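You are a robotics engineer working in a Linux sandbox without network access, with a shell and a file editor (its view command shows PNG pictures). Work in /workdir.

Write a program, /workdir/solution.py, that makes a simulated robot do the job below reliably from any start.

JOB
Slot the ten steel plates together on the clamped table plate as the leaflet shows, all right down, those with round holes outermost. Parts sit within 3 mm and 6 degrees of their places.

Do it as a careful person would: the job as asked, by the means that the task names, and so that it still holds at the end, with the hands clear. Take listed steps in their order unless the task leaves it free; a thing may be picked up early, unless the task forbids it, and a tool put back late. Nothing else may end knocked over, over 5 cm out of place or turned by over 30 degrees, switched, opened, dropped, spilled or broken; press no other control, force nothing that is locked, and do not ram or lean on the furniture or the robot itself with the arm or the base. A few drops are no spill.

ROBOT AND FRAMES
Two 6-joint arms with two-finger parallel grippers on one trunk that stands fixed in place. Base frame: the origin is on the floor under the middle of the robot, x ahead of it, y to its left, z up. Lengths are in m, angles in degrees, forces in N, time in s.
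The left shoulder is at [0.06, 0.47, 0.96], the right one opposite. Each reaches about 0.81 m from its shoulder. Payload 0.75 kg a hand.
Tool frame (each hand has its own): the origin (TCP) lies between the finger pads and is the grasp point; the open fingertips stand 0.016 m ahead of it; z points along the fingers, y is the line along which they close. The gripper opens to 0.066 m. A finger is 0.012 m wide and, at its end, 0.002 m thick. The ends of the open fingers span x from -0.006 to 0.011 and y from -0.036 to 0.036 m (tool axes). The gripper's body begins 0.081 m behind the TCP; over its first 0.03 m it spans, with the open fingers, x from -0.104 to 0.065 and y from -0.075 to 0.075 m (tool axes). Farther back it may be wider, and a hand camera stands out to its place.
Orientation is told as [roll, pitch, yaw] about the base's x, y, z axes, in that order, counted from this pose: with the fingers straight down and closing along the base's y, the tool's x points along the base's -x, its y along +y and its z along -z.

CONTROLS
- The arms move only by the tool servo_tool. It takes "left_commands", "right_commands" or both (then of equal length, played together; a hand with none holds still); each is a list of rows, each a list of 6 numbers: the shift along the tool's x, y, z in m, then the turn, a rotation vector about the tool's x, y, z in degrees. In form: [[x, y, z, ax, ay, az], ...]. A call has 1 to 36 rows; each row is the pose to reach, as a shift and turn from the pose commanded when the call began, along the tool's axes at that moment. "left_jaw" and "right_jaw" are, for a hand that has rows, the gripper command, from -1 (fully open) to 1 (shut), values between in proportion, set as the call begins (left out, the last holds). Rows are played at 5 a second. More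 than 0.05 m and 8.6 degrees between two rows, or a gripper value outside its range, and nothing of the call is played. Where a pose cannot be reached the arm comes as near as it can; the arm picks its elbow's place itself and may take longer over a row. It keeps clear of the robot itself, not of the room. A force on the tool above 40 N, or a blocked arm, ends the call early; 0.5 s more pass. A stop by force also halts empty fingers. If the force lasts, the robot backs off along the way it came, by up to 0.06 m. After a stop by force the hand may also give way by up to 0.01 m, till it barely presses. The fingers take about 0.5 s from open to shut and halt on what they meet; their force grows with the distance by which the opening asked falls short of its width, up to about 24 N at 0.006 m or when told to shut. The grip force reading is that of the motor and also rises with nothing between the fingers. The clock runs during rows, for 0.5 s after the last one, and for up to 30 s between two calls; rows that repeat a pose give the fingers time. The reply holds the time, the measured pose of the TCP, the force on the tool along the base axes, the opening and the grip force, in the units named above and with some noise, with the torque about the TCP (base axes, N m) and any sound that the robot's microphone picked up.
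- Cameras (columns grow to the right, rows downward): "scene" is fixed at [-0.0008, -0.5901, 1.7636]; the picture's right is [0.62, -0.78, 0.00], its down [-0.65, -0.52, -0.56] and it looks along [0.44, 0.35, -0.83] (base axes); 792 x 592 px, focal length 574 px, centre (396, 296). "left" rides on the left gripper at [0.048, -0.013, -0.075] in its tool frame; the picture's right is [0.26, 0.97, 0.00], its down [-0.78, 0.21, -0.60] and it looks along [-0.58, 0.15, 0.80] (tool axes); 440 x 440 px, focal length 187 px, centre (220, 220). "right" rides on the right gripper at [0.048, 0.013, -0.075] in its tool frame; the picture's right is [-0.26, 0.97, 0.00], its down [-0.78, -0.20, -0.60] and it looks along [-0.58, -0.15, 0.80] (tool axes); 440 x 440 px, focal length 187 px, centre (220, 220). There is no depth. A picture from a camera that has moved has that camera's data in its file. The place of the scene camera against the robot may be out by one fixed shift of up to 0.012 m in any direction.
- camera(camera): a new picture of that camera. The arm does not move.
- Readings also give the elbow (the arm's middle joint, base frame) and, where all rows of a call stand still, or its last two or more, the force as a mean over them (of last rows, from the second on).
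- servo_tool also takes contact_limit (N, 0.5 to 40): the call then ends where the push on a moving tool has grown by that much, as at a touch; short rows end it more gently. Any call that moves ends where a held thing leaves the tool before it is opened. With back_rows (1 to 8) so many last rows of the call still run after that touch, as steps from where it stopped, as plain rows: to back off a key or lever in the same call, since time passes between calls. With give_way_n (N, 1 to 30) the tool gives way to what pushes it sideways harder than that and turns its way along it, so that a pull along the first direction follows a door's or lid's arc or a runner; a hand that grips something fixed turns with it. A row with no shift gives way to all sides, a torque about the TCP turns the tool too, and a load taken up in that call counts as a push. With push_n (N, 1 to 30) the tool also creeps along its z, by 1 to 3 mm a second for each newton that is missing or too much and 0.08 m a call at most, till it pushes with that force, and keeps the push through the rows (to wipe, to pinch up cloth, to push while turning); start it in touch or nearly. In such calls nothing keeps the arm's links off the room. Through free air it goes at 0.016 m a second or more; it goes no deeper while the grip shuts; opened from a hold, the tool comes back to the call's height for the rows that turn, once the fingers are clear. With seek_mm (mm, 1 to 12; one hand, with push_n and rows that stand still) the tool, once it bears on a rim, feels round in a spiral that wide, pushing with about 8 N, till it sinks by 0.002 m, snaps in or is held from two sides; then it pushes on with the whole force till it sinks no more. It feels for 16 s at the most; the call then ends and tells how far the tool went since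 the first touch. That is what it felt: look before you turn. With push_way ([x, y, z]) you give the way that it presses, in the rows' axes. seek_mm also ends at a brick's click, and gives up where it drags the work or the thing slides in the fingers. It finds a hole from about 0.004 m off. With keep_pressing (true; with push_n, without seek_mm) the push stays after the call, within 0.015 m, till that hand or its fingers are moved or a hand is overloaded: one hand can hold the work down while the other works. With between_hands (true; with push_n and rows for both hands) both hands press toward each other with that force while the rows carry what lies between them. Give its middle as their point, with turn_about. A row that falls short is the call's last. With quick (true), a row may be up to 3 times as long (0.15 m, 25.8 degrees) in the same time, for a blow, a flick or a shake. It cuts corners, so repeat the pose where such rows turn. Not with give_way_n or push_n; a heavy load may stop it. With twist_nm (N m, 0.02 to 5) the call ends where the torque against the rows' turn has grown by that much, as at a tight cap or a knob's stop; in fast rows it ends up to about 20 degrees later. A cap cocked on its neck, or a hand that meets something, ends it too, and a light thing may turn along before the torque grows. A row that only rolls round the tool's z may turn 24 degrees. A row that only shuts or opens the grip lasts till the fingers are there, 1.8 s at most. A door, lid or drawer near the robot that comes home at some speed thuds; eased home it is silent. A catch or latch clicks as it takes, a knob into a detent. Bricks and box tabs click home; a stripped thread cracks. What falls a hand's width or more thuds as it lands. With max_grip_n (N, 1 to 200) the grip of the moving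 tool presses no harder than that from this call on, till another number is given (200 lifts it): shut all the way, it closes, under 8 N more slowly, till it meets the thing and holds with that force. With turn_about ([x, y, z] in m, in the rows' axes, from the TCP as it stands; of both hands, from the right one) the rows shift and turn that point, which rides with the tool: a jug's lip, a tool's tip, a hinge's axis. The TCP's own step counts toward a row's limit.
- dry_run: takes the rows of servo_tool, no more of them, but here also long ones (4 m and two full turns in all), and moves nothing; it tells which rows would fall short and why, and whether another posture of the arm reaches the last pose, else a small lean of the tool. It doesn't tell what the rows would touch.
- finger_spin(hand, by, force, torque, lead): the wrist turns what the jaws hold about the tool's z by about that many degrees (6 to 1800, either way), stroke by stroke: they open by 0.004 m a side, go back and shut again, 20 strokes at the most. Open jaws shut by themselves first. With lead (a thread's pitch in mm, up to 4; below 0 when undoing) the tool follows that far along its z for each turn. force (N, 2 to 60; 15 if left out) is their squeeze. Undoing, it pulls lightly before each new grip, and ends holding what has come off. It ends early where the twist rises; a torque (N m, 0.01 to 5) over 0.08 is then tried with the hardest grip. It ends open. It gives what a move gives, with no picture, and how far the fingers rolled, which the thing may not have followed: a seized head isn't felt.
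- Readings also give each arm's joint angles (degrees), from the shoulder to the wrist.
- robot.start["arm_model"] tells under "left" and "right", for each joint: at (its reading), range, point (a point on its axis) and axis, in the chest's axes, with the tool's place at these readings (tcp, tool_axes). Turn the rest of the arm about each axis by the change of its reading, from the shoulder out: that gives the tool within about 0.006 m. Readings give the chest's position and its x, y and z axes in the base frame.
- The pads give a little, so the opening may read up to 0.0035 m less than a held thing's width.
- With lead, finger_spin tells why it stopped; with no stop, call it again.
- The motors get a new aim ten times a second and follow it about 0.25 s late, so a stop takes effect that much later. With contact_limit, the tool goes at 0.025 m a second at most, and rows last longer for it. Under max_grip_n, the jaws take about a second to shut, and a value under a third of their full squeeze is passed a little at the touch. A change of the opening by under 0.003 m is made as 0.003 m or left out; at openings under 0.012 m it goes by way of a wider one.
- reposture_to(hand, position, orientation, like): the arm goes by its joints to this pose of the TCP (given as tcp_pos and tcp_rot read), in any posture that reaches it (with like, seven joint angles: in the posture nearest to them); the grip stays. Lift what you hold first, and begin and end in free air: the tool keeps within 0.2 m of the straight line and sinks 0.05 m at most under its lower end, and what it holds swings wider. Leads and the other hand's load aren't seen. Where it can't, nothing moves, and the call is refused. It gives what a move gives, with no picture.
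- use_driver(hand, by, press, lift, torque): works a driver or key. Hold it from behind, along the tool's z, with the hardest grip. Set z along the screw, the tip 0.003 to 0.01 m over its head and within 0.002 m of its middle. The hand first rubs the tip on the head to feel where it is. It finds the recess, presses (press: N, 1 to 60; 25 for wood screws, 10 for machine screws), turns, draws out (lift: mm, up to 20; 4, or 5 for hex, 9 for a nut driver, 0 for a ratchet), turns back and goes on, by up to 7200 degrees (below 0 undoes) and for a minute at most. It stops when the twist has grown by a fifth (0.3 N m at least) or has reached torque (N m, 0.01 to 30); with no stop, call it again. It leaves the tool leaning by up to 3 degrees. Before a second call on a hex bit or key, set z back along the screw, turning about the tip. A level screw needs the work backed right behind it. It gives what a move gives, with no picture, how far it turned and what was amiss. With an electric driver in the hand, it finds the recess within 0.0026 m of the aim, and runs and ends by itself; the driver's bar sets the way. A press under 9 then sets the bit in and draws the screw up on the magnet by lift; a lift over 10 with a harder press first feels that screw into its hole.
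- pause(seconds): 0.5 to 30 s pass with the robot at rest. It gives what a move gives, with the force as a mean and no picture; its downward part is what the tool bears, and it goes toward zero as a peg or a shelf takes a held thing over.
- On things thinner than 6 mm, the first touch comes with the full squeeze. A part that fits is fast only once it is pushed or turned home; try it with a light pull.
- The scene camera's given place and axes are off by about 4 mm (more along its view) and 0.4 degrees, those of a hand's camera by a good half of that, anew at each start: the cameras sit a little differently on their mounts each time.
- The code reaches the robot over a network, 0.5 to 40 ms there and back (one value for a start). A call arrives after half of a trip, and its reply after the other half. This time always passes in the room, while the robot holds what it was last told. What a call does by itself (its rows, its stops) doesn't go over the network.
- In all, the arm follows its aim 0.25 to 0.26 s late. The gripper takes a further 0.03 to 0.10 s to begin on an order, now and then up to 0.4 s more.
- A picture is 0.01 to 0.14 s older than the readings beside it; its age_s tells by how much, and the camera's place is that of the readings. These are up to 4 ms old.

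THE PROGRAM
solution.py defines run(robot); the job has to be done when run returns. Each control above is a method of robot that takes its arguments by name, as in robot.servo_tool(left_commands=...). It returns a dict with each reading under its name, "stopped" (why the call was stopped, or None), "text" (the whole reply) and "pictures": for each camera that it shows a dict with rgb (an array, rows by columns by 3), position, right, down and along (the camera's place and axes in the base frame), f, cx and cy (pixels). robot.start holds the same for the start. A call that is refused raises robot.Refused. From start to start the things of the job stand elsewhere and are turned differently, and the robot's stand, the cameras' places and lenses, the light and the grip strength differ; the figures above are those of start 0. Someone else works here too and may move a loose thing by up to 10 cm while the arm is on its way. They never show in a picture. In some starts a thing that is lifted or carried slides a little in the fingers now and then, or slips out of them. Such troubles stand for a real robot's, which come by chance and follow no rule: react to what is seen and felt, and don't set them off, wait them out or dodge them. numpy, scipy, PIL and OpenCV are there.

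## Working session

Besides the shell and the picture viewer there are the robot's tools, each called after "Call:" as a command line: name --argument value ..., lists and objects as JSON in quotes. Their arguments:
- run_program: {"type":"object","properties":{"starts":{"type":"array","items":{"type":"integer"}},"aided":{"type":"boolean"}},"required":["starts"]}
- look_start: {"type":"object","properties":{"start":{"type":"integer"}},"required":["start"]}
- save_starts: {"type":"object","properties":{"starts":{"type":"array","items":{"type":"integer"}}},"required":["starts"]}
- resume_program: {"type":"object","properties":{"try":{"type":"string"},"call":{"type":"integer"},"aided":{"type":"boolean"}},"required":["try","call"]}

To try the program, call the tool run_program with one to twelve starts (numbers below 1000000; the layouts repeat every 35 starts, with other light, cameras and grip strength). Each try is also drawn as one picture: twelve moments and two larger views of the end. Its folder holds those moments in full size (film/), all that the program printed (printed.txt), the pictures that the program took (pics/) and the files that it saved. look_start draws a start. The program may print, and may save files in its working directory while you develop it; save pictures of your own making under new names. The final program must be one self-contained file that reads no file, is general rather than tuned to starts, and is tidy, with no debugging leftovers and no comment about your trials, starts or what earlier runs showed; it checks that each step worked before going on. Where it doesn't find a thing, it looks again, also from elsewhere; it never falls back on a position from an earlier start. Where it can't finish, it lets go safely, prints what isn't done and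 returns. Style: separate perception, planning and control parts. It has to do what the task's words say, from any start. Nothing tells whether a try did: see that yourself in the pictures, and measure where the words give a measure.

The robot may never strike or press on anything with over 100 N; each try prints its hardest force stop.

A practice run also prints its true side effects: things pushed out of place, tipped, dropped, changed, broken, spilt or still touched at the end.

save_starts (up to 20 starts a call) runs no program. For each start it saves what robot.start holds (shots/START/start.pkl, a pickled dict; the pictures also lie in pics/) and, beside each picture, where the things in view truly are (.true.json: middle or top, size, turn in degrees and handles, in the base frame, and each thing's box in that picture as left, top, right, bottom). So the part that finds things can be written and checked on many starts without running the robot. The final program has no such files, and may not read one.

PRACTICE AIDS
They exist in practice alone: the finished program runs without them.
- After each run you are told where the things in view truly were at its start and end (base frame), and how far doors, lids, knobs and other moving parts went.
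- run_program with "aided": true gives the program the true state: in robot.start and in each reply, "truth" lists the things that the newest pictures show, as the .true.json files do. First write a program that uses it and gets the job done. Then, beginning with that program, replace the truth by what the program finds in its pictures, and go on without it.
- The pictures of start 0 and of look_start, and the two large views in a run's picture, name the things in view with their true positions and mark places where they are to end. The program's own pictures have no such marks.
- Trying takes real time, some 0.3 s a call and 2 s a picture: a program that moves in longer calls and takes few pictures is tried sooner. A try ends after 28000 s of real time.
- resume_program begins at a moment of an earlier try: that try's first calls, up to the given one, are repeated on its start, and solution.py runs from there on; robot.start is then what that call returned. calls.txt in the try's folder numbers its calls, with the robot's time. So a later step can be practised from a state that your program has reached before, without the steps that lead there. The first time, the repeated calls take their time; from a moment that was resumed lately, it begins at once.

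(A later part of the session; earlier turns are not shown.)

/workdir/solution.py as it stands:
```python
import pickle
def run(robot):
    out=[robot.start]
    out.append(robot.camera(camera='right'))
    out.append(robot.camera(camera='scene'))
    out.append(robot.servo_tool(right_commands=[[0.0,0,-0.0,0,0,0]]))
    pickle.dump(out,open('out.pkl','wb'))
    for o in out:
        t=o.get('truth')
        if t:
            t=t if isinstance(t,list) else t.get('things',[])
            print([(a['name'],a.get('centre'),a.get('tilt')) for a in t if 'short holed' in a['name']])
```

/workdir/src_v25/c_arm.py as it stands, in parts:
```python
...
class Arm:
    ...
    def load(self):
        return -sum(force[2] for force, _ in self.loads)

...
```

```bash
cd /workdir && ls runs/025_start22/ | head -5; awk '/=== plate/{n++} n==3' runs/025_start22/log.txt | cut -c1-210 | head -120
```

```text
calls.txt
data.pkl
f000_left.jpg
f001_left.jpg
f002_left.jpg
=== plate [0.6  0.31 0.74] to [0.65 0.   0.74] call 116
> reach_for c116
   go l [-0.9 -1.  -1.5 -0.   0.  -0.2] q [ 4. 50. 60. 31. 73. 79.] F [0.3, 0.1, 3.2] w 0.0197
#24 c118  l surprise [-0.  -0.5  0.3  0.  -0.1  0.1] sup 0.76
      plate moved [-0.1 -0.   0.1 -0.1 -0.  -0. ] sup [0.72] off [305.   49.1  -5.8  -0.3  -0.    0. ] tabs [[51.1, -11.9], [51.1, -11.8]] ERR [-0.2 -0.   0.2] yaw 0.0 tilt 0.3/0
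   go l [-0.7 -0.4 -1.4 -0.   0.4 -0.2] q [ 4. 52. 60. 31. 72. 78.] F [-3.0, 0.0, 3.2] w 0.0197
#25 c120  l surprise [ 0.  -0.1 -0.1  0.1 -0.2  0.1] sup 0.76
      plate moved [-0.   0.1 -0.  -0.   0.   0. ] sup [0.72] off [305.   49.2  -5.9  -0.3  -0.    0. ] tabs [[51.1, -11.9], [51.2, -11.9]] ERR [-0.3 -0.   0.1] yaw 0.0 tilt 0.3/0
   go l [-0.7 -0.2 -0.2  0.1  0.2 -0.2] q [ 4. 53. 61. 31. 70. 76.] F [-1.3, 0.3, 2.9] w 0.0197
> close_on c121
> carry c122
   go l [ 0.5  0.5  1.6  0.   0.5 -0.2] q [ 3. 50. 60. 31. 73. 78.] F [-0.5, -0.6, -9.5] w 0.0037
   go l [ 0.7 -2.1  2.3 -0.   0.  -0.1] q [ 4. 46. 57. 30. 79. 83.] F [5.5, -0.2, -8.4] w 0.0037
   go l [ 1.5 -0.5  2.  -0.1 -0.6  0.2] q [27. 58. 37. 22. 56. 99.] F [-7.1, 4.9, -1.9] w 0.0037
#26 c128  l surprise [ 1.1 -0.1  0.  -0.1  0.1 -0. ] sup 0.74 r surprise [ 0.3 -2.7 -2.6 -0.1  0.6  0.2] sup 0.68
      plate moved [ 0.1 -0.2  0.1 -0.3 -0.1 -0.1] sup [0.68 0.61] off [ 69.4  -3.2  87.5 -20.8   0.1   0.1] tabs [[-3.5, 81.2], [-3.3, 81.0]] ERR [0.3 0.4 0. ] yaw 0.1 tilt 20.8/21
> set_down c128
   go l [-0.  -0.8  1.8 -0.3 -0.2  0.1] q [27. 67. 30. 24. 58. 99.] F [-17.5, 8.9, -1.1] w 0.0037
#27 c131  l surprise [-0.2  0.3 -0.   0.   0.   0.2] sup 0.73 r surprise [ 1.   0.9 -0.2  0.1 -0.2 -0. ] sup 0.66
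      plate moved [ 0.1 -0.1 -0.  -0.1  0.  -0.1] sup [0.72 0.6 ] off [ 69.5  -0.2  24.2 -16.1   0.3   0.3] tabs [[-0.2, 18.2], [0.3, 17.6]] ERR [ 0.1 -0.4 -0.6] yaw 0.3 tilt 16.1/16
   go l [ 1.3 -1.1  3.6 -0.4 -0.7 -0.1] q [27. 66. 32. 25. 57. 98.] F [1.1, -1.5, -1.9] w 0.0037
> creep c132
     nudge [ 0.6 -0.6  1.6 -0.1 -0.3 -0.2] F [6.4, -1.6, -2.5]
     nudge [ 0.5 -0.6  1.6 -0.3 -0.   0.2] F [1.8, -1.0, -2.0]
     nudge [-0.2  0.3 -0.4 -0.   0.1  0.2] F [5.5, -2.3, -1.7]
   go l [ 0.7  0.9 -0.3  0.   0.1 -0.2] q [27. 67. 34. 25. 56. 97.] F [6.8, -2.2, 0.9] w 0.0037
#28 c138  l surprise [-0.5 -0.3  0.1  0.1 -0.2  0.2] sup 0.70 r surprise [-0.   0.1  0.  -0.  -0.  -0. ] sup 0.65
      plate moved [ 0.  -0.1 -0.1 -0.1 -0.1 -0. ] sup [0.7 0.7] off [ 70.7   5.3   6.  -15.6  -0.3  -0. ] tabs [[5.6, -0.6], [5.7, -0.1]] ERR [-0.3 -0.4  0.2] yaw 0.0 tilt 15.6/16
> shift_grip c138
> let_go c138
   go l [-1.3 -0.4  0.9  0.1  0.2 -0.2] q [ 27.  67.  34.  23.  54. 108.] F [-12.6, 6.6, 2.8] w 0.0129
#29 c142  l surprise [-0.3  0.3 -0.2 -0.2 -0.1  0.1] sup 0.66 r surprise [-0. -0.  0.  0. -0. -0.] sup 0.67
      plate moved [-0.1  0.5 -0.2 -3.2 -0.2  0.2] sup [0.72 0.69] off [ 70.6   4.8   6.  -10.2  -0.2   0.2] tabs [[5.6, -0.4], [5.9, -0.2]] ERR [ 0.3 -0.5 -0.4] yaw 0.2 tilt 10.2/10
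   go l [ 2.6  0.2  2.5 -0.3 -0.6  0. ] q [ 23.  67.  33.  26.  60. 105.] F [15.4, -7.0, -4.5] w 0.0129
#30 c145  l surprise [ 0.  -0.5  0.2 -0.   0.1  0. ] sup 0.65 r surprise [ 0.  0. -0. -0. -0. -0.] sup 0.67
      plate moved [ 0.2 -3.2 -0.7  3.1 -0.1  0.3] sup [0.74 0.52] off [70.9  1.3  5.9 -3.9 -0.1  0.5] tabs [[2.4, -0.3], [3.3, -0.2]] ERR [ 1.2 -0.2 -0.2] yaw 0.5 tilt 3.9/0
   go l [ 1.5 -0.   3.  -0.  -0.2  0.1] q [ 19.  67.  33.  28.  66. 104.] F [-6.9, 1.6, -2.8] w 0.0129
#31 c148  l surprise [-0.3 -0.1  0.6  0.1  0.  -0.1] sup 0.69 r surprise [ 0. -0.  0.  0.  0.  0.] sup 0.68
      plate moved [-0.2  2.5 -0.2  6.7 -0.2 -0.1] sup [0.68 0.62] off [70.7  4.1  5.7 -0.3 -0.2  0.4] tabs [[5.7, -0.5], [6.4, -0.2]] ERR [-0.2 -0.4 -0.3] yaw 0.4 tilt 0.3/0
   go l [-1.1  0.8 -0.8 -0.   0.4 -0.1] q [19. 67. 33. 28. 67. 94.] F [9.1, -2.3, 0.9] w 0.0129
> close_on c149
> slide_home c150
#32 c152  l surprise [-0.3 -0.1  0.4  0.3 -0.   0.1] sup 0.69 r surprise [ 0.  0. -0.  0.  0. -0.] sup 0.69
      plate moved [-0.2 -0.1 -0.4 -0.1  0.1  0. ] sup [0.7  0.66] off [70.6  3.3  5.9 -8.  -0.2  0.1] tabs [[4.4, -0.5], [4.6, -0.1]] ERR [ 0.6  0.5 -0.3] yaw 0.1 tilt 8.0/8
   go l [-2.4  0.   0.  -0.1  0.7 -0. ] q [19. 67. 33. 28. 67. 93.] F [-17.6, 5.1, 2.5] w 0.0037
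   go l [-0.2  2.   0.3  0.3  0.4  0.2] q [21. 67. 33. 27. 64. 94.] F [-5.6, 2.9, 1.9] w 0.0037
   go l [0.1 3.2 0.5 0.4 0.5 0.1] q [23. 67. 33. 26. 61. 95.] F [2.8, 0.2, 0.5] w 0.0037
   go l [ 1.7  4.3 -1.2  0.1  0.   0.3] q [25. 67. 34. 25. 56. 96.] F [15.6, -4.5, 6.0] w 0.0037
#33 c158  l surprise [ 0.4  0.2  0.3 -0.  -0.   0. ] sup 0.74 r surprise [-0.3  0.2  0.1 -0.  -0.   0. ] sup 0.67
      plate moved [ 0.1  0.2  0.6 -0.2  0.2 -0.2] sup [0.7  0.72] off [  9.6  -1.5   5.7 -15.9  -0.    0.1] tabs [[-1.3, -0.6], [-1.2, -0.6]] ERR [ 0.5 -0.4 -0.1] yaw 0.1 tilt 15.9/16
> drag_in c158
> creep c158
     nudge [1.8 8.8 0.5 0.1 0.9 0.1] F [2.7, 2.4, 5.2]
     nudge [-0.4  3.7  0.6  0.1  0.9 -0. ] F [3.0, 0.7, 2.7]
     nudge [-1.8 -0.4 -1.1  0.6  0.3 -0.1] F [6.8, -1.6, 1.7]
     nudge [-1.6 -0.2  0.9  0.5  0.5 -0.2] F [7.8, -2.8, 2.1]
     nudge [-1.5 -0.1  0.8  0.3  0.4 -0.1] F [7.4, -0.9, 1.6]
     nudge [-0.8  0.4 -0.8 -0.4  0.3  0.1] F [14.5, -3.4, 7.3]
> creep c164
   go l [-0.2 -0.3 -0.2  0.   0.2 -0.1] q [26. 67. 35. 25. 54. 96.] F [9.1, -3.2, -2.5] w 0.0037
#34 c167  l surprise [ 0.3  0.4 -0.1  0.  -0.   0.1] sup 0.71 r surprise [ 0.1  0.  -0.1 -0.   0.   0. ] sup 0.67
      plate moved [ 0.1 -0.  -0.1 -0.2 -0.1 -0.1] sup [0.7  0.71] off [  0.3   0.7   2.3 -16.9  -0.1   0. ] tabs [[0.9, -4.1], [0.9, -3.9]] ERR [-0.1  0.2 -0.6] yaw 0.1 tilt 16.9/17
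> let_go c167
> stand_up c168
   go l [ 1.3  0.5  2.1  0.1 -0.2 -0.1] q [26. 67. 34. 25. 51. 94.] F [1.8, -0.6, -2.3] w 0.0136
#35 c171  l surprise [ 0.6  1.3 -0.6 -0.4 -0.1 -0. ] sup 0.75 r surprise [-0.   0.1  0.  -0.  -0.  -0. ] sup 0.67
      plate moved [ 0.3  0.  -0.   0.   0.2  0. ] sup [0.78 0.64] off [ 0.3  0.  -0.   0.   0.2  0. ] tabs [[2.0, -5.9], [2.1, -6.2]] ERR [-0.   0.3 -0. ] yaw 0.0 tilt 0.2/0
> withdraw c171
   go l [ 1.8  1.6  1.4  0.1 -0.2  0.2] q [26. 64. 32. 23. 56. 96.] F [-1.6, 0.1, -5.2] w 0.0167
> straighten c172
#36 c174  l surprise [-0.3 -0.3  0.2 -0.1  0.1 -0.3] sup 0.75 r surprise [ 0.   0.1  0.  -0.   0.  -0. ] sup 0.66
   go l [ 1.1 -0.1  5.3 -0.1 -0.3 -0. ] q [26. 60. 29. 21. 60. 98.] F [-2.0, 1.6, -5.2] w 0.0167
```

```bash
cd /workdir && cat an13.py an12.py; grep -H -B6 "STOPPED" runs/02[2-5]_start*/log.txt | cut -c1-260 | grep -v "plate moved\|surprise" | head -90
```

```text
import glob,re,sys,numpy as np
for d in sorted(glob.glob(sys.argv[1])):
    try: L=open(d+'/log.txt').read().split('\n')
    except: continue
    out=[];step='';fresh=False
    for l in L:
        if l.startswith('> '):
            step=l.split()[1]
            if step=='carry': fresh=True
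        m=re.search(r'plate moved \[([^\]]*)\]',l)
        if m and step in('carry','set_down','pass_level','align','slot_in'):
            v=np.array(m.group(1).split(),float)
            if fresh and step=='carry': out.append('%.0f/%.1f'%(v[2],v[4]))
            elif abs(v[2])>2.5 or abs(v[4])>2: out.append('(%s %.0f/%.1f)'%(step[:4],v[2],v[4]))
            fresh=False
    if out: print(d[5:],' '.join(out))
import glob,pickle,sys,numpy as np
for d in sorted(glob.glob(sys.argv[1])):
    try: start,calls=pickle.load(open(d+'/replay.pkl','rb'))
    except Exception as e: continue
    for k,(n,kw,r) in enumerate(calls):
        if r.get('stopped'):
            h='left' if 'left_commands' in kw or kw.get('hand')=='left' else 'right'
            print(d,k+1,r['stopped'][:90])
            for j in range(k-4,k+1):
                q=calls[j][2]
                if calls[j][0]!='camera': print('     ',j+1,calls[j][0],len(calls[j][1].get(h+'_commands',[])),'t',q['time_s'],q[h+'_tcp_pos'],q[h+'_tcp_rot'],'w',q[h+'_width'],'g',q[h+'_gripper_force'],q.get('sound',''),[ (a,b) for a,b in q.items() if 'sound' in a or 'hear' in a])
runs/022_start10/log.txt-   go l [ 0.4 -0.4  3.3  0.  -0.3 -0.2] q [ 3. 60. 43. 55. 83. 78.] F [-3.8, -0.3, -6.6] w 0.0038
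runs/022_start10/log.txt-   go l [ 0.1 -0.9  0.6  0.  -0.2 -0.2] q [-12.  60.  44.  52.  97.  72.] F [7.5, 1.0, -3.2] w 0.0038
runs/022_start10/log.txt:   STOPPED call 194 time_s: 344.0
--
runs/022_start10/log.txt-   go r [ 0.4  0.6  1.5  0.1  0.  -0.1] q [ 47.  49.  56. -37.  44.  59.] F [5.6, 5.1, -3.2] w 0.0661
runs/022_start10/log.txt-> put_back c288
runs/022_start10/log.txt-> carry c288
runs/022_start10/log.txt-   go l [ 3.  -2.8 10.2 -0.5 -0.6 -0. ] q [ 26.  66.  25.  27.  63. 101.] F [-4.8, 1.9, -4.6] w 0.0034
runs/022_start10/log.txt-   go l [ 3.  -2.4 19.4 -0.8 -1.5  0.1] q [ 26.  66.  18.  25.  70. 105.] F [-9.5, 3.6, -4.1] w 0.0038
runs/022_start10/log.txt-   go l [ -3.7  -1.3 -18.2  -0.3   1.6   0.2] q [ 8. 66. 24. 33. 92. 97.] F [20.7, -2.7, -4.5] w 0.0034
runs/022_start10/log.txt:   STOPPED call 292 time_s: 550.1
--
runs/022_start10/log.txt-left_gripper_force: 20.1
runs/022_start10/log.txt-left_joint angles: [-7.9, 63.9, 0.0, 20.4, 31.1, 106.8, 86.7]
runs/022_start10/log.txt-left_elbow: [0.3529, 0.5111, 1.0389]
runs/022_start10/log.txt-right_tcp_pos: [0.4017, -0.3012, 1.0]
runs/022_start10/log.txt-right_tcp_rot: [1.0, 1.1, 28.7]
runs/022_start10/log.txt-right_wrist_force: [-0.6, -0.7, -0
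runs/022_start10/log.txt:   STOPPED call 293 time_s: 551.1
--
runs/022_start19/log.txt-   go l [-0.9 -0.1 -0.7 -0.   0.2  0. ] q [-2. 66. 36. 34. 79. 77.] F [-16.8, -0.3, 3.2] w 0.0203
runs/022_start19/log.txt-> close_on c29
runs/022_start19/log.txt-> carry c30
runs/022_start19/log.txt-   go l [-0.   1.1 -0.8 -0.1 -0.5 -0. ] q [-2. 66. 31. 33. 85. 81.] F [-2.9, -0.7, -6.5] w 0.0038
runs/022_start19/log.txt-   go l [-0.2 -0.5 -2.  -0.1 -0.2  0. ] q [-2. 65. 25. 33. 90. 85.] F [24.3, 1.4, -5.8] w 0.0038
runs/022_start19/log.txt-   go l [31.9 70.4 39.1  0.9 -4.1  5. ] q [  9.  63.  22.  30.  84. 100.] F [10.4, 24.2, 17.6] w 0.0046
runs/022_start19/log.txt:   STOPPED call 34 time_s: 105.9
--
runs/022_start19/log.txt-   go l [ 1.4  0.9 -5.5 -0.4 -0.1  0.1] q [ 12.  61.  20.  29.  84. 103.] F [32.3, -6.4, -7.2] w 0.0038
runs/022_start19/log.txt-PRINT Once more, since the left arm does not reach that far
runs/022_start19/log.txt-> carry c35
runs/022_start19/log.txt-PRINT Looking again, since the left arm does not reach that far
runs/022_start19/log.txt-> put_back c35
runs/022_start19/log.txt-> carry c35
runs/022_start19/log.txt:   STOPPED call 36 time_s: 109.1
--
runs/022_start25/log.txt-   go l [-0.3 -0.1 -1.2  0.2  0.1  0.1] q [ 0. 52. 60. 40. 72. 84.] F [-8.7, -0.2, 2.8] w 0.0197
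runs/022_start25/log.txt-   go l [ 0.6  0.4  0.9 -0.   0.2 -0.3] q [ 0. 54. 60. 40. 70. 82.] F [2.0, 0.2, 2.3] w 0.0197
runs/022_start25/log.txt-> close_on c120
runs/022_start25/log.txt-> carry c121
runs/022_start25/log.txt:   STOPPED call 122 time_s: 229.9
--
runs/022_start25/log.txt-   go r [ 1.   0.2  1.2  0.  -0.2 -0.1] q [   9.   25.  110.  -15.   20. -157.] F [2.4, 1.3, 4.1] w 0.0201
runs/022_start25/log.txt-   go r [-0.4 -0.6  1.1 -0.2 -0.2 -0.2] q [   9.   28.  110.  -17.   17. -155.] F [3.5, 0.7, 3.3] w 0.0201
runs/022_start25/log.txt-> close_on c265
runs/022_start25/log.txt-> carry c266
runs/022_start25/log.txt:   STOPPED call 267 time_s: 489.4
--
runs/024_start13/log.txt-   go r [-0.4 -0.7  0.3 -0.   0.3 -0.3] q [  25.   28.  109.  -50.   18. -121.] F [-7.5, -3.4, 3.8] w 0.0196
runs/024_start13/log.txt-   go r [ 0.3 -0.3  0.6  0.  -0.1 -0.2] q [  25.   30.  109.  -58.   16. -113.] F [1.3, 1.0, 3.1] w 0.0196
runs/024_start13/log.txt-> close_on c257
runs/024_start13/log.txt-> carry c258
runs/024_start13/log.txt:   STOPPED call 259 time_s: 472.4
--
runs/024_start19/log.txt-   go r [-0.3 -0.2 -1.5  0.   0.1  0.1] q [  16.   27.  107.  -21.   23. -148.] F [0.3, -0.1, 2.7] w 0.0197
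runs/024_start19/log.txt-   go r [ 0.2  0.1 -0.2  0.1  0.3 -0. ] q [  16.   30.  107.  -23.   21. -146.] F [1.0, -0.2, 3.1] w 0.0197
runs/024_start19/log.txt-> close_on c459
runs/024_start19/log.txt-> carry c460
runs/024_start19/log.txt:   STOPPED call 461 time_s: 784.2
--
runs/025_start17/log.txt-   go r [-0.3  0.5 -0.  -0.2 -0.1 -0.2] q [  16.   28.  110.  -25.   17. -144.] F [1.6, 0.5, 3.1] w 0.0197
runs/025_start17/log.txt-> close_on c477
runs/025_start17/log.txt-> carry c478
runs/025_start17/log.txt-   go r [ 1.2  0.5  1.1 -0.   0.1  0.1] q [  16.   24.  109.  -19.   22. -150.] F [-0.6, -1.1, -8.2] w 0.0035
runs/025_start17/log.txt-   go r [ 0.8  0.2  0.3  0.  -0.4  0.1] q [  16.   17.  107.  -15.   30. -155.] F [-0.1, -1.1, -8.0] w 0.0035
runs/025_start17/log.txt:   STOPPED call 481 time_s: 806.3
--
runs/025_start17/log.txt-     nudge [12.2 -1.3 19.9  1.2 -2.6 -0.1] F [0.8, -0.1, 18.0]
runs/025_start17/log.txt-     nudge [12.3 -1.4 19.4  1.4 -2.9  0.1] F [4.4, 1.8, 18.9]
runs/025_start17/log.txt-     nudge [12.2 -1.7 19.1  1.5 -2.6  0.5] F [4.2, 4.6, 19.4]
runs/025_start17/log.txt-     nudge [12.  -3.  19.1  1.8 -2.3  0.8] F [5.8, 3.9, 20.6]
runs/025_start17/log.txt-> close_on c554
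runs/025_start17/log.txt-> carry c555
runs/025_start17/log.txt:   STOPPED call 556 time_s: 1029.8
--
runs/025_start20/log.txt-   go r [-0.3  0.7 -0.7 -0.3  0.2  0.2] q [ 40.  35.  98. -65.  28. -85.] F [-0.9, 0.4, 3.7] w 0.0196
runs/025_start20/log.txt-   go r [-0.5  1.  -1.  -0.1 -0.   0. ] q [ 40.  38.  98. -70.  26. -79.] F [0.9, 1.0, 2.5] w 0.0196
runs/025_start20/log.txt-> close_on c592
runs/025_start20/log.txt-> carry c593
runs/025_start20/log.txt:   STOPPED call 594 time_s: 1034.1
--
runs/025_start20/log.txt-   go r [ 1.3 -0.  -0.1  0.  -0.2 -0.1] q [ 28.  28. 108. -60.  18. -96.] F [0.9, 0.6, 3.5] w 0.0204
runs/025_start20/log.txt-   go r [ 1.1 -0.2  1.3  0.1 -0.2  0.1] q [ 28.  31. 109. -69.  17. -87.] F [0.8, 1.4, 3.0] w 0.0204
runs/025_start20/log.txt-> close_on c730
runs/025_start20/log.txt-> carry c731
runs/025_start20/log.txt:   STOPPED call 732 time_s: 1284.7
--
runs/025_start23/log.txt-PRINT Looking again, since a long plate got away from the fingers
runs/025_start23/log.txt-> take_stock c177
runs/025_start23/log.txt-> retreat c177
```

```bash
cd /workdir && cat t15.py t17.py; ls runs/026_start17 runs/027_start17; ls runs | tr '\n' ' '
```

```text
# replay a recorded run through the current program, for as long as the kinds of call agree (smoke test)
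import sys,pickle,cv2,os,runpy,numpy as np
d=os.path.abspath(sys.argv[1]); limit=int(sys.argv[2])
class R:
    class Refused(Exception): pass
    def __init__(s): s.start,s.calls=pickle.load(open(d+'/replay.pkl','rb')); s.k=0
    def __getattr__(s,name):
        def f(**kw):
            if s.k>=limit: raise SystemExit('limit')
            while name=='camera' and s.calls[s.k][0]!='camera': s.k+=1
            n,_,r=s.calls[s.k]
            if n=='camera' and name!='camera': return s.last
            s.k+=1; r=dict(r)
            if n=='camera': r['pictures']={k:dict(p,rgb=cv2.imdecode(p['rgb'],1)) for k,p in r['pictures'].items()}
            else: s.last=r
            return r
        return f
os.makedirs('/tmp/sm',exist_ok=True); os.chdir('/tmp/sm'); runpy.run_path('/workdir/solution.py')['run'](R())
import sys,pickle,cv2,os,runpy,numpy as np
src=open('/workdir/t15.py').read().replace("runpy.run_path('/workdir/solution.py')['run'](R())","")
exec(src)
G={'__name__':'x'}; exec(open('/workdir/solution.py').read(),G)
_c=G['choose_lean']
def choose(arm,place,offset,leans):
    if abs(offset)>0.04:
        for lean in np.sign(offset)*np.array([42,37,32,26,22,18,14]):
            grip=G['grip_pose'](offset,lean)
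            tools=[G['in_reach'](arm,G['shift'](z=h)@place,grip)@grip for h in (0,0.09)]
            print(lean,[np.degrees(arm.kinematics.posture(arm.reading_for(t))).round(0) for t in tools],[arm.at_ease(t) for t in tools])
        print(np.degrees(arm.kinematics.limits).T); os._exit(0)
    return _c(arm,place,offset,leans)
G['choose_lean']=choose
G['run'](R())
runs/026_start17:
calls.txt
film
film.png
out.pkl
pics
printed.txt
solution.py

runs/027_start17:
calls.txt
film
film.png
out.pkl
pics
printed.txt
solution.py
002_start1 004_start2 005_start2 006_start2 006_start3 006_start4 007_start2 008_start2 009_start2 010_start2 010_start5 010_start6 011_start2 011_start3 011_start4 012_start2 012_start3 012_start4 013_start2 013_start3 013_start4 013_start7 013_start8 013_start9 014_start3 014_start4 014_start7 014_start8 015_start10 015_start11 015_start12 015_start4 016_start10 016_start11 017_start10 018_start10 019_start10 020_start10 020_start11 021_start0 021_start1 021_start14 021_start16 021_start19 021_start25 021_start26 021_start28 021_start31 021_start67 021_start68 021_start8 022_start10 022_start11 022_start19 022_start25 022_start4 022_start9 023_start10 023_start11 023_start13 023_start19 023_start4 023_start9 024_start10 024_start11 024_start13 024_start19 024_start4 024_start9 025_start15 025_start17 025_start18 025_start20 025_start21 025_start22 025_start23 025_start4 026_start17 027_start17 
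```

```bash
cd /workdir && OMP_NUM_THREADS=1 timeout 500 python3 an12.py 'runs/02[2-5]_start*' | cut -c1-200 | grep -A4 -i "left the\|leaves\|slip\|no longer\|lost\|held" | head -70; python3 an13.py 'runs/02[3-5]_start*' | cut -c1-220
```

```text
runs/022_start10 292 stopped in row 9 (left hand): the held thing left the tool; the commanded pose is now the 
      288 reposture_to 0 t 540.7 [0.6361, 0.1013, 0.8126] [-19.0, 30.0, 76.6] w 0.0038 g 25.1  []
      289 servo_tool 7 t 542.6 [0.6392, 0.0984, 0.8543] [-19.0, 30.9, 76.8] w 0.0034 g 24.7  []
      290 servo_tool 7 t 544.5 [0.6392, 0.0988, 0.9011] [-19.8, 31.2, 76.6] w 0.0038 g 25.1  []
      291 servo_tool 11 t 547.3 [0.631, 0.28, 0.8634] [5.7, 32.2, 89.4] w 0.0034 g 25.1  []
--
runs/022_start25 122 stopped in row 7 (left hand): the held thing left the tool; the commanded pose is now the 
      118 servo_tool 6 t 223.2 [0.613, 0.3455, 0.8253] [6.0, 37.1, 100.2] w 0.0197 g 0.0  []
      120 servo_tool 6 t 226.0 [0.6142, 0.346, 0.8074] [5.2, 37.3, 99.5] w 0.0197 g 0.1  []
      121 servo_tool 5 t 227.7 [0.6144, 0.346, 0.8072] [5.2, 37.3, 99.7] w 0.0038 g 33.0  []
      122 servo_tool 7 t 229.9 [0.6179, 0.3461, 0.8492] [4.0, 37.5, 99.0] w 0.0 g 25.6  []
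runs/022_start25 267 stopped in row 7 (right hand): the held thing left the tool; the commanded pose is now the
      263 servo_tool 6 t 482.7 [0.5363, -0.413, 0.814] [0.7, 25.8, 178.9] w 0.0201 g 0.2  []
      265 servo_tool 6 t 485.4 [0.5352, -0.4136, 0.7943] [0.7, 25.7, 178.8] w 0.0201 g 0.1  []
      266 servo_tool 5 t 487.1 [0.5352, -0.4123, 0.7937] [0.3, 25.7, 178.7] w 0.0037 g 33.0  []
      267 servo_tool 8 t 489.4 [0.5367, -0.4119, 0.8321] [0.0, 26.7, 178.6] w 0.0 g 25.0  []
runs/024_start13 259 stopped in row 7 (right hand): the held thing left the tool; the commanded pose is now the
      255 servo_tool 6 t 465.8 [0.5319, -0.3062, 0.8143] [7.4, 33.1, -167.7] w 0.0196 g 0.0  []
      257 servo_tool 6 t 468.6 [0.5329, -0.3048, 0.7955] [7.2, 33.4, -167.4] w 0.0196 g 0.0  []
      258 servo_tool 5 t 470.3 [0.5323, -0.3038, 0.7955] [7.2, 33.2, -167.2] w 0.0037 g 30.0  []
      259 servo_tool 7 t 472.4 [0.5336, -0.3027, 0.8309] [6.7, 33.6, -167.7] w 0.0 g 22.7  []
runs/024_start19 461 stopped in row 7 (right hand): the held thing left the tool; the commanded pose is now the
      457 servo_tool 6 t 777.7 [0.5351, -0.3627, 0.8082] [2.0, 25.1, -178.2] w 0.0197 g 0.2  []
      459 servo_tool 6 t 780.3 [0.5355, -0.3623, 0.79] [1.9, 25.0, -178.3] w 0.0197 g 0.0  []
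      460 servo_tool 5 t 782.1 [0.536, -0.3625, 0.7901] [2.1, 25.3, -178.3] w 0.0038 g 33.3  []
      461 servo_tool 7 t 784.2 [0.539, -0.3611, 0.8267] [1.9, 25.6, -178.3] w 0.0 g 25.3  []
runs/025_start17 481 stopped in row 9 (right hand): the held thing left the tool; the commanded pose is now the
      477 servo_tool 6 t 797.6 [0.5318, -0.3616, 0.7948] [1.0, 27.1, -177.7] w 0.0197 g 0.0  []
      478 servo_tool 5 t 799.4 [0.5316, -0.3614, 0.7944] [0.9, 27.0, -177.7] w 0.0038 g 31.3  []
      479 servo_tool 8 t 801.5 [0.5326, -0.3613, 0.8276] [1.0, 27.1, -177.8] w 0.0035 g 31.0  []
      480 servo_tool 7 t 803.5 [0.5323, -0.3619, 0.8859] [1.0, 27.6, -177.9] w 0.0035 g 31.0  []
--
runs/025_start17 556 stopped in row 4 (right hand): the held thing left the tool; the commanded pose is now the
      552 servo_tool 2 t 1024.3 [0.5418, -0.2622, 0.8127] [2.2, 40.4, -175.9] w 0.02 g 0.1  []
      553 servo_tool 2 t 1025.3 [0.5418, -0.2625, 0.8124] [2.1, 40.1, -175.6] w 0.02 g 0.0  []
      554 servo_tool 2 t 1026.2 [0.5416, -0.2638, 0.8124] [1.7, 39.8, -175.5] w 0.0203 g 0.0  []
      555 servo_tool 5 t 1028.0 [0.5414, -0.2659, 0.8118] [1.9, 39.6, -175.6] w 0.0035 g 31.0  []
--
runs/025_start20 594 stopped in row 6 (right hand): the held thing left the tool; the commanded pose is now the
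      590 servo_tool 6 t 1027.4 [0.5307, -0.184, 0.8187] [-1.8, 41.6, 178.3] w 0.0196 g 0.0  []
      592 servo_tool 6 t 1030.2 [0.5307, -0.1838, 0.7982] [-2.1, 41.7, 178.0] w 0.0196 g 0.1  []
      593 servo_tool 5 t 1031.9 [0.5309, -0.1844, 0.7976] [-2.2, 41.9, 177.9] w 0.0035 g 33.3  []
      594 servo_tool 9 t 1034.1 [0.5348, -0.1808, 0.8248] [11.1, 42.3, -173.6] w 0.0 g 26.1  []
runs/025_start20 732 stopped in row 8 (right hand): the held thing left the tool; the commanded pose is now the
      728 servo_tool 6 t 1277.7 [0.5335, -0.2766, 0.8186] [-2.2, 37.1, 177.8] w 0.0204 g 0.0  []
      730 servo_tool 6 t 1280.4 [0.5329, -0.2771, 0.8001] [-2.3, 37.2, 177.9] w 0.0204 g 0.1  []
      731 servo_tool 5 t 1282.2 [0.5327, -0.2773, 0.7997] [-2.2, 37.1, 178.0] w 0.0035 g 33.3  []
      732 servo_tool 8 t 1284.7 [0.5356, -0.2756, 0.8377] [-2.5, 37.7, 178.0] w 0.0 g 25.8  []
runs/025_start23 180 stopped in row 3 (left hand): the held thing left the tool; the commanded pose is now the 
      178 servo_tool 0 t 673.8 [0.6597, 0.1895, 0.8059] [-5.8, 34.9, 94.1] w 0.0136 g 3.9  []
      179 reposture_to 0 t 675.4 [0.6598, 0.1895, 0.8058] [-5.7, 34.9, 94.1] w 0.0136 g 4.8  []
      180 servo_tool 15 t 676.8 [0.6571, 0.1893, 0.8058] [-5.1, 34.6, 94.1] w 0.0117 g 0.1  []
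024_start10 0/-0.1 0/0.1 -2/-2.0 -0/0.0 -4/0.9 -1/-0.3 1/-0.2 -1/-0.2 1/-0.4 -0/-0.1 -1/0.1 -1/-0.1 1/0.7
024_start11 -0/-0.6 -1/-1.6 1/-0.2 -2/-1.5 -0/-0.4 -1/-0.9 -0/0.5 -0/-0.5 -0/0.5 0/-0.2 -1/0.3 0/-0.2 -0/0.3
024_start13 1/-0.0 -2/-1.0 -3/-2.8 -0/0.0 -3/0.6 -1/0.3 0/-0.0 -1/-0.3 0/0.1 -1/0.1 -2/0.2 -1/-0.3 0/0.4
024_start19 0/0.2 -0/0.2 -2/-4.4 -1/-1.0 -3/2.6 -1/-0.5 0/0.7 -1/-0.6 1/-0.3 -2/2.5 (alig -2/2.1) -2/0.1 -0/-0.6 1/0.2 (alig -0/2.3)
024_start4 -0/0.1 0/0.2 -0/0.6 -4/-1.1 -0/0.0 2/0.8 (set_ -2/-4.4) (set_ -5/-4.7) (set_ -5/-4.8)
024_start9 0/-0.5 -0/0.3 -0/-0.7 -1/-0.6 -3/0.2 -2/-0.3 1/0.1 0/-0.4 1/0.1 -0/-0.3 -2/-0.3 0/-0.5 1/1.0
025_start15 0/-0.4 0/-0.2 -1/-2.9 -0/-0.6
025_start17 0/0.1 -1/-0.4 -2/-3.9 -1/-2.7 -0/0.1 -1/-0.2 -1/0.3 -1/-0.1 -1/0.4 -1/0.1
025_start18 1/-0.6 0/-0.3 -0/0.1 -1/0.1 -2/-0.1 -2/-0.4 -0/0.0 -1/-0.4 0/-0.0 -0/-0.2 -4/-0.3 -1/-0.7 1/0.3
025_start20 -0/-0.2 -1/-0.4 -0/-0.6 -2/-0.2 -0/-0.4 -4/2.7 (carr -5/2.9) -1/0.3 1/-0.0 0/-0.4 1/-0.3 -2/0.3 -1/0.1
025_start21 -0/0.5 0/-0.2 -0/-0.4 0/0.7 -2/-0.0 -1/-0.4 1/-0.1 -0/-0.2 0/-0.2 0/-0.4 -0/0.1 0/-0.3 0/0.0
025_start22 -1/-0.9 0/-0.2 0/-0.1 -0/-0.7 -2/0.0 -0/-0.2 1/-0.3 -0/0.0 0/-0.3 -0/0.1 -0/-0.2 -0/-0.1 1/0.1
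025_start23 4/0.5 (set_ -3/-3.6) -1/-0.5 0/-0.3 -3/-4.3 (carr -3/-4.5) (carr -3/-4.6)
025_start4 0/-0.6 0/0.2 1/-0.2 -0/-0.0 -4/0.3 -1/-0.5 1/-0.2 0/-0.5 1/0.2 0/-0.4 -1/0.1 0/-0.6 0/0.7
```

```bash
cd /workdir && grep -B14 -A10 "does not reach" runs/025_start18/log.txt | cut -c1-200; echo ------; grep -B10 -A6 "does not reach" runs/025_start17/log.txt | cut -c1-200 | head -40
```

```text
      plate moved [ 0.1  0.1 -0.1  0.4 -0.1 -0.1] sup [0.51 0.55] off [ 0.1  0.1 -0.1  0.4 -0.1 -0.1] ERR [ 0.1 -0.1 -0.1] yaw -0.1 tilt 0.4/0
   go l [-0.5 -0.6 -1.3 -0.   0.1 -0.2] q [  54.   48.   57.  -43.   52. -109.] F [0.8, -0.4, -5.5] w 0.0166
=== plate [ 0.58 -0.19  0.74] to [ 0.58 -0.02  0.74] call 394
> reach_for c396
   go r [-0.1  0.3  1.1  0.1 -0.2 -0.1] q [ 41.  33.  97. -64.  29. -95.] F [0.6, 1.3, 3.0] w 0.02
#87 c399  r surprise [-0.1 -2.5 -1.   0.3  0.2  0.3] sup 0.64
      plate moved [ 0.2 -0.2  0.2 -0.1  0.  -0. ] sup [0.71] off [  -0.2 -165.2   -5.2    0.     0.    -0. ] ERR [-0.2 -0.2  0.8] yaw -0.0 tilt 0.0/0
   go r [-0.9 -0.6 -0.8  0.   0.1 -0.1] q [ 41.  36.  97. -68.  29. -90.] F [-5.4, -5.1, 3.5] w 0.02
#88 c401  r surprise [-0.2 -1.  -0.3 -0.   0.1  0. ] sup 0.67
      plate moved [-0.  -0.   0.  -0.1  0.1  0. ] sup [0.69] off [  -0.2 -165.2   -5.1   -0.1    0.1   -0. ] ERR [-0.2 -0.1  0.9] yaw -0.0 tilt 0.1/0
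   go r [-0.3 -0.8 -0.5  0.   0.1  0.2] q [ 41.  39.  96. -73.  28. -85.] F [-5.7, -4.1, 4.5] w 0.02
> close_on c402
> carry c403
   go r [ 0.4  0.8 -0.6 -0.2 -0.1  0.1] q [  44.   39.   90.  -64.   42. -102.] F [-1.4, -1.7, -7.2] w 0.0035
PRINT Once more, since the right arm does not reach that far
> carry c404
   go r [-0.6 -0.2 -1.1  0.   0.1 -0.1] q [  47.   39.   85.  -62.   53. -111.] F [0.8, -1.4, -7.7] w 0.0035
   go r [ 0.8  0.1  1.4  0.2 -0.2 -0.2] q [  48.   39.   81.  -61.   60. -118.] F [-0.7, -0.8, -6.8] w 0.0035
   go r [-0.2  0.3  0.7 -0.1 -0.3  0.3] q [  54.   51.   52.  -43.   56. -115.] F [-10.1, -13.7, -1.6] w 0.0035
#89 c410  r surprise [ 0.1 -1.1 -1.5  0.4 -0.   0.4] sup 0.68 l surprise [-0.8  0.6 -0.4  0.2  0.3 -0. ] sup 0.57
      plate moved [-0.4  0.  -0.   0.  -0.2  0.1] sup [0.75 0.54] off [-0.2 -0.  84.5  0.3 -0.6  0.9] ERR [-0.4 -0.2  0.5] yaw -0.1 tilt 0.7/1
> slot_in c410
> pass_level c410
   go r [-0.1  1.  -0.4  0.1 -0.3  0.4] q [  54.   54.   52.  -44.   55. -113.] F [-9.7, -12.8, -1.1] w 0.0035
#90 c413  r surprise [ 0.4 -0.6 -0.8  0.1 -0.1  0. ] sup 0.67 l surprise [ 1.2 -0.9  0.7 -0.2 -0.2 -0. ] sup 0.59
------
   go r [ 1.4  1.7  2.2  0.1 -0.2  0.2] q [  35.   30.  102.  -54.   25. -102.] F [1.6, 2.5, 2.8] w 0.02
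#71 c363  r surprise [ 1.4 -1.7  0.5 -0.2 -0.4 -0.5] sup 0.76
      plate moved [-0.  -0.   0.1 -0.  -0.  -0.1] sup [0.79] off [  -0.3 -261.    -6.    -0.     0.    -0.1] ERR [-0.2 -0.  -0. ] yaw -0.1 tilt 0.0/0
   go r [ 1.7  0.1  3.5  0.1 -0.4 -0.1] q [ 35.  32. 102. -59.  23. -97.] F [1.4, 1.6, 3.7] w 0.02
#72 c365  r surprise [ 1.  -0.3  0.5 -0.1 -0.1 -0.2] sup 0.72
      plate moved [ 0.   0.   0.   0.1  0.  -0. ] sup [0.79] off [  -0.2 -261.    -6.     0.1    0.    -0.1] ERR [-0.2 -0.   0. ] yaw -0.1 tilt 0.1/0
   go r [ 1.1  1.6  2.4 -0.2 -0.2  0.2] q [ 35.  35. 102. -64.  22. -92.] F [1.7, 1.3, 2.6] w 0.02
> close_on c366
> carry c367
   go r [-0.4  0.9 -1.1  0.2 -0.1  0.4] q [  40.   35.   95.  -57.   39. -104.] F [-1.9, -2.0, -7.1] w 0.0035
PRINT Once more, since the right arm does not reach that far
> carry c368
   go r [ 0.4 -0.5 -0.8 -0.1 -0.   0.1] q [  42.   35.   90.  -56.   50. -112.] F [-1.3, -2.5, -6.7] w 0.0035
   go r [-1.5 -1.7 -4.  -0.   0.3  0.3] q [  44.   35.   86.  -56.   58. -117.] F [0.4, -0.8, -7.8] w 0.0035
   go r [-0.7 -1.7 -2.  -0.1  0.2  0.1] q [  52.   51.   51.  -32.   50. -111.] F [-11.0, -14.7, -1.7] w 0.0035
#73 c374  r surprise [ 0.2 -0.5 -0.5 -0.2 -0.1 -0.1] sup 0.73 l surprise [-1.4  0.9 -0.4  0.   0.1 -0.1] sup 0.74
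      plate moved [-0.7 -0.  -1.  -0.  -0.1 -0.1] sup [0.81 0.72] off [ -1.3 -27.3  81.3   9.2   0.1  -0.1] ERR [-0.2 -0.3  0. ] yaw -0.1 tilt 9.2/9
--
#85 c431  r surprise [ 0.9 -1.7  0.8 -0.  -0.5 -0.2] sup 0.74
      plate moved [ 0.1 -0.1  0.   0.  -0.   0. ] sup [0.79] off [   0.  -165.1   -6.1    0.1    0.    -0. ] ERR [ 0.  -0.1 -0.1] yaw -0.0 tilt 0.1/0
   go r [-2.5 -1.  -1.3 -0.4  0.2 -0. ] q [ 41.  36.  98. -68.  27. -84.] F [-4.2, -2.3, 3.9] w 0.0203
#86 c433  r surprise [ 0.8 -0.4  0.4 -0.1 -0.2 -0.1] sup 0.76
      plate moved [ 0.   0.1  0.1 -0.   0.  -0. ] sup [0.81] off [   0.  -165.    -6.     0.1    0.    -0. ] ERR [ 0. -0.  0.] yaw -0.0 tilt 0.1/0
   go r [-0.8 -1.7 -3.1 -0.2  0.3  0.1] q [ 41.  39.  98. -73.  26. -79.] F [-3.4, -2.5, 3.4] w 0.0203
     nudge [-0.4 -0.3 -2.7 -0.2  0.1  0.1] F [-6.7, -6.3, 3.9]
> close_on c435
> carry c436
   go r [-1.3  0.7 -1.9 -0.   0.2  0.7] q [ 45.  39.  91. -62.  41. -98.] F [-0.4, -2.4, -7.1] w 0.0038
PRINT Once more, since the right arm does not reach that far
> carry c437
   go r [-0.3 -2.1 -2.8 -0.2  0.3  0.3] q [  47.   39.   86.  -60.   52. -108.] F [1.0, -0.8, -9.2] w 0.0038
   go r [-1.1 -1.5 -2.3 -0.2  0.2  0.2] q [  48.   39.   81.  -59.   60. -114.] F [-0.8, -2.3, -8.1] w 0.0038
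   go r [ 1.5 -0.7 -0.1 -0.2 -0.2  0.3] q [  54.   51.   52.  -43.   55. -109.] F [-9.5, -14.8, -2.0] w 0.0038
#87 c443  r surprise [ 0.3 -0.3 -0.4 -0.  -0.  -0.2] sup 0.76 l surprise [-0.8  0.6  0.1  0.1  0.1 -0.1] sup 0.72
      plate moved [-1.6 -0.2 -1.  -0.   0.1 -0.1] sup [0.78 0.57] off [ 0.3 -1.2 83.6 -0.2 -0.1 -0.1] ERR [-0.7 -0.1 -0.4] yaw -0.1 tilt 0.3/0
```

```bash
cd /workdir && cat > t18.py <<'E'
import pickle,cv2,numpy as np
ims=[]
for d in ('026','027'):
    o=pickle.load(open('runs/%s_start17/out.pkl'%d,'rb'))
    ims.append(o[1]['pictures']['right']['rgb'][::-1,::-1])
st,calls=pickle.load(open('runs/025_start17/replay.pkl','rb'))
k=max(i for i in range(478) if calls[i][0]=='camera')
ims.insert(0,cv2.imdecode(calls[k][2]['pictures']['right']['rgb'],1)[::-1,::-1])
cv2.imwrite('v/a.png',cv2.resize(np.hstack(ims),None,fx=1.3,fy=1.3)[...,::-1])
E
python3 t18.py
```

```text
(no output)
```

View /workdir/v/a.png

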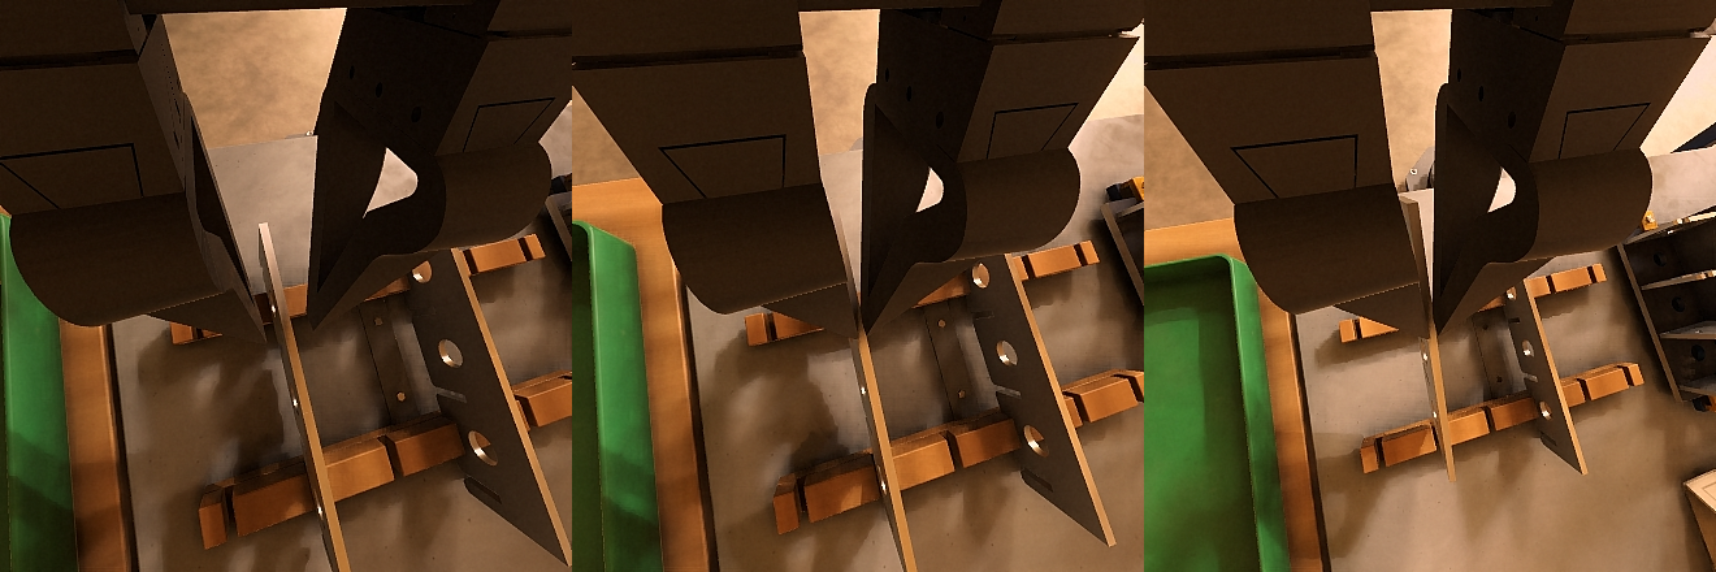

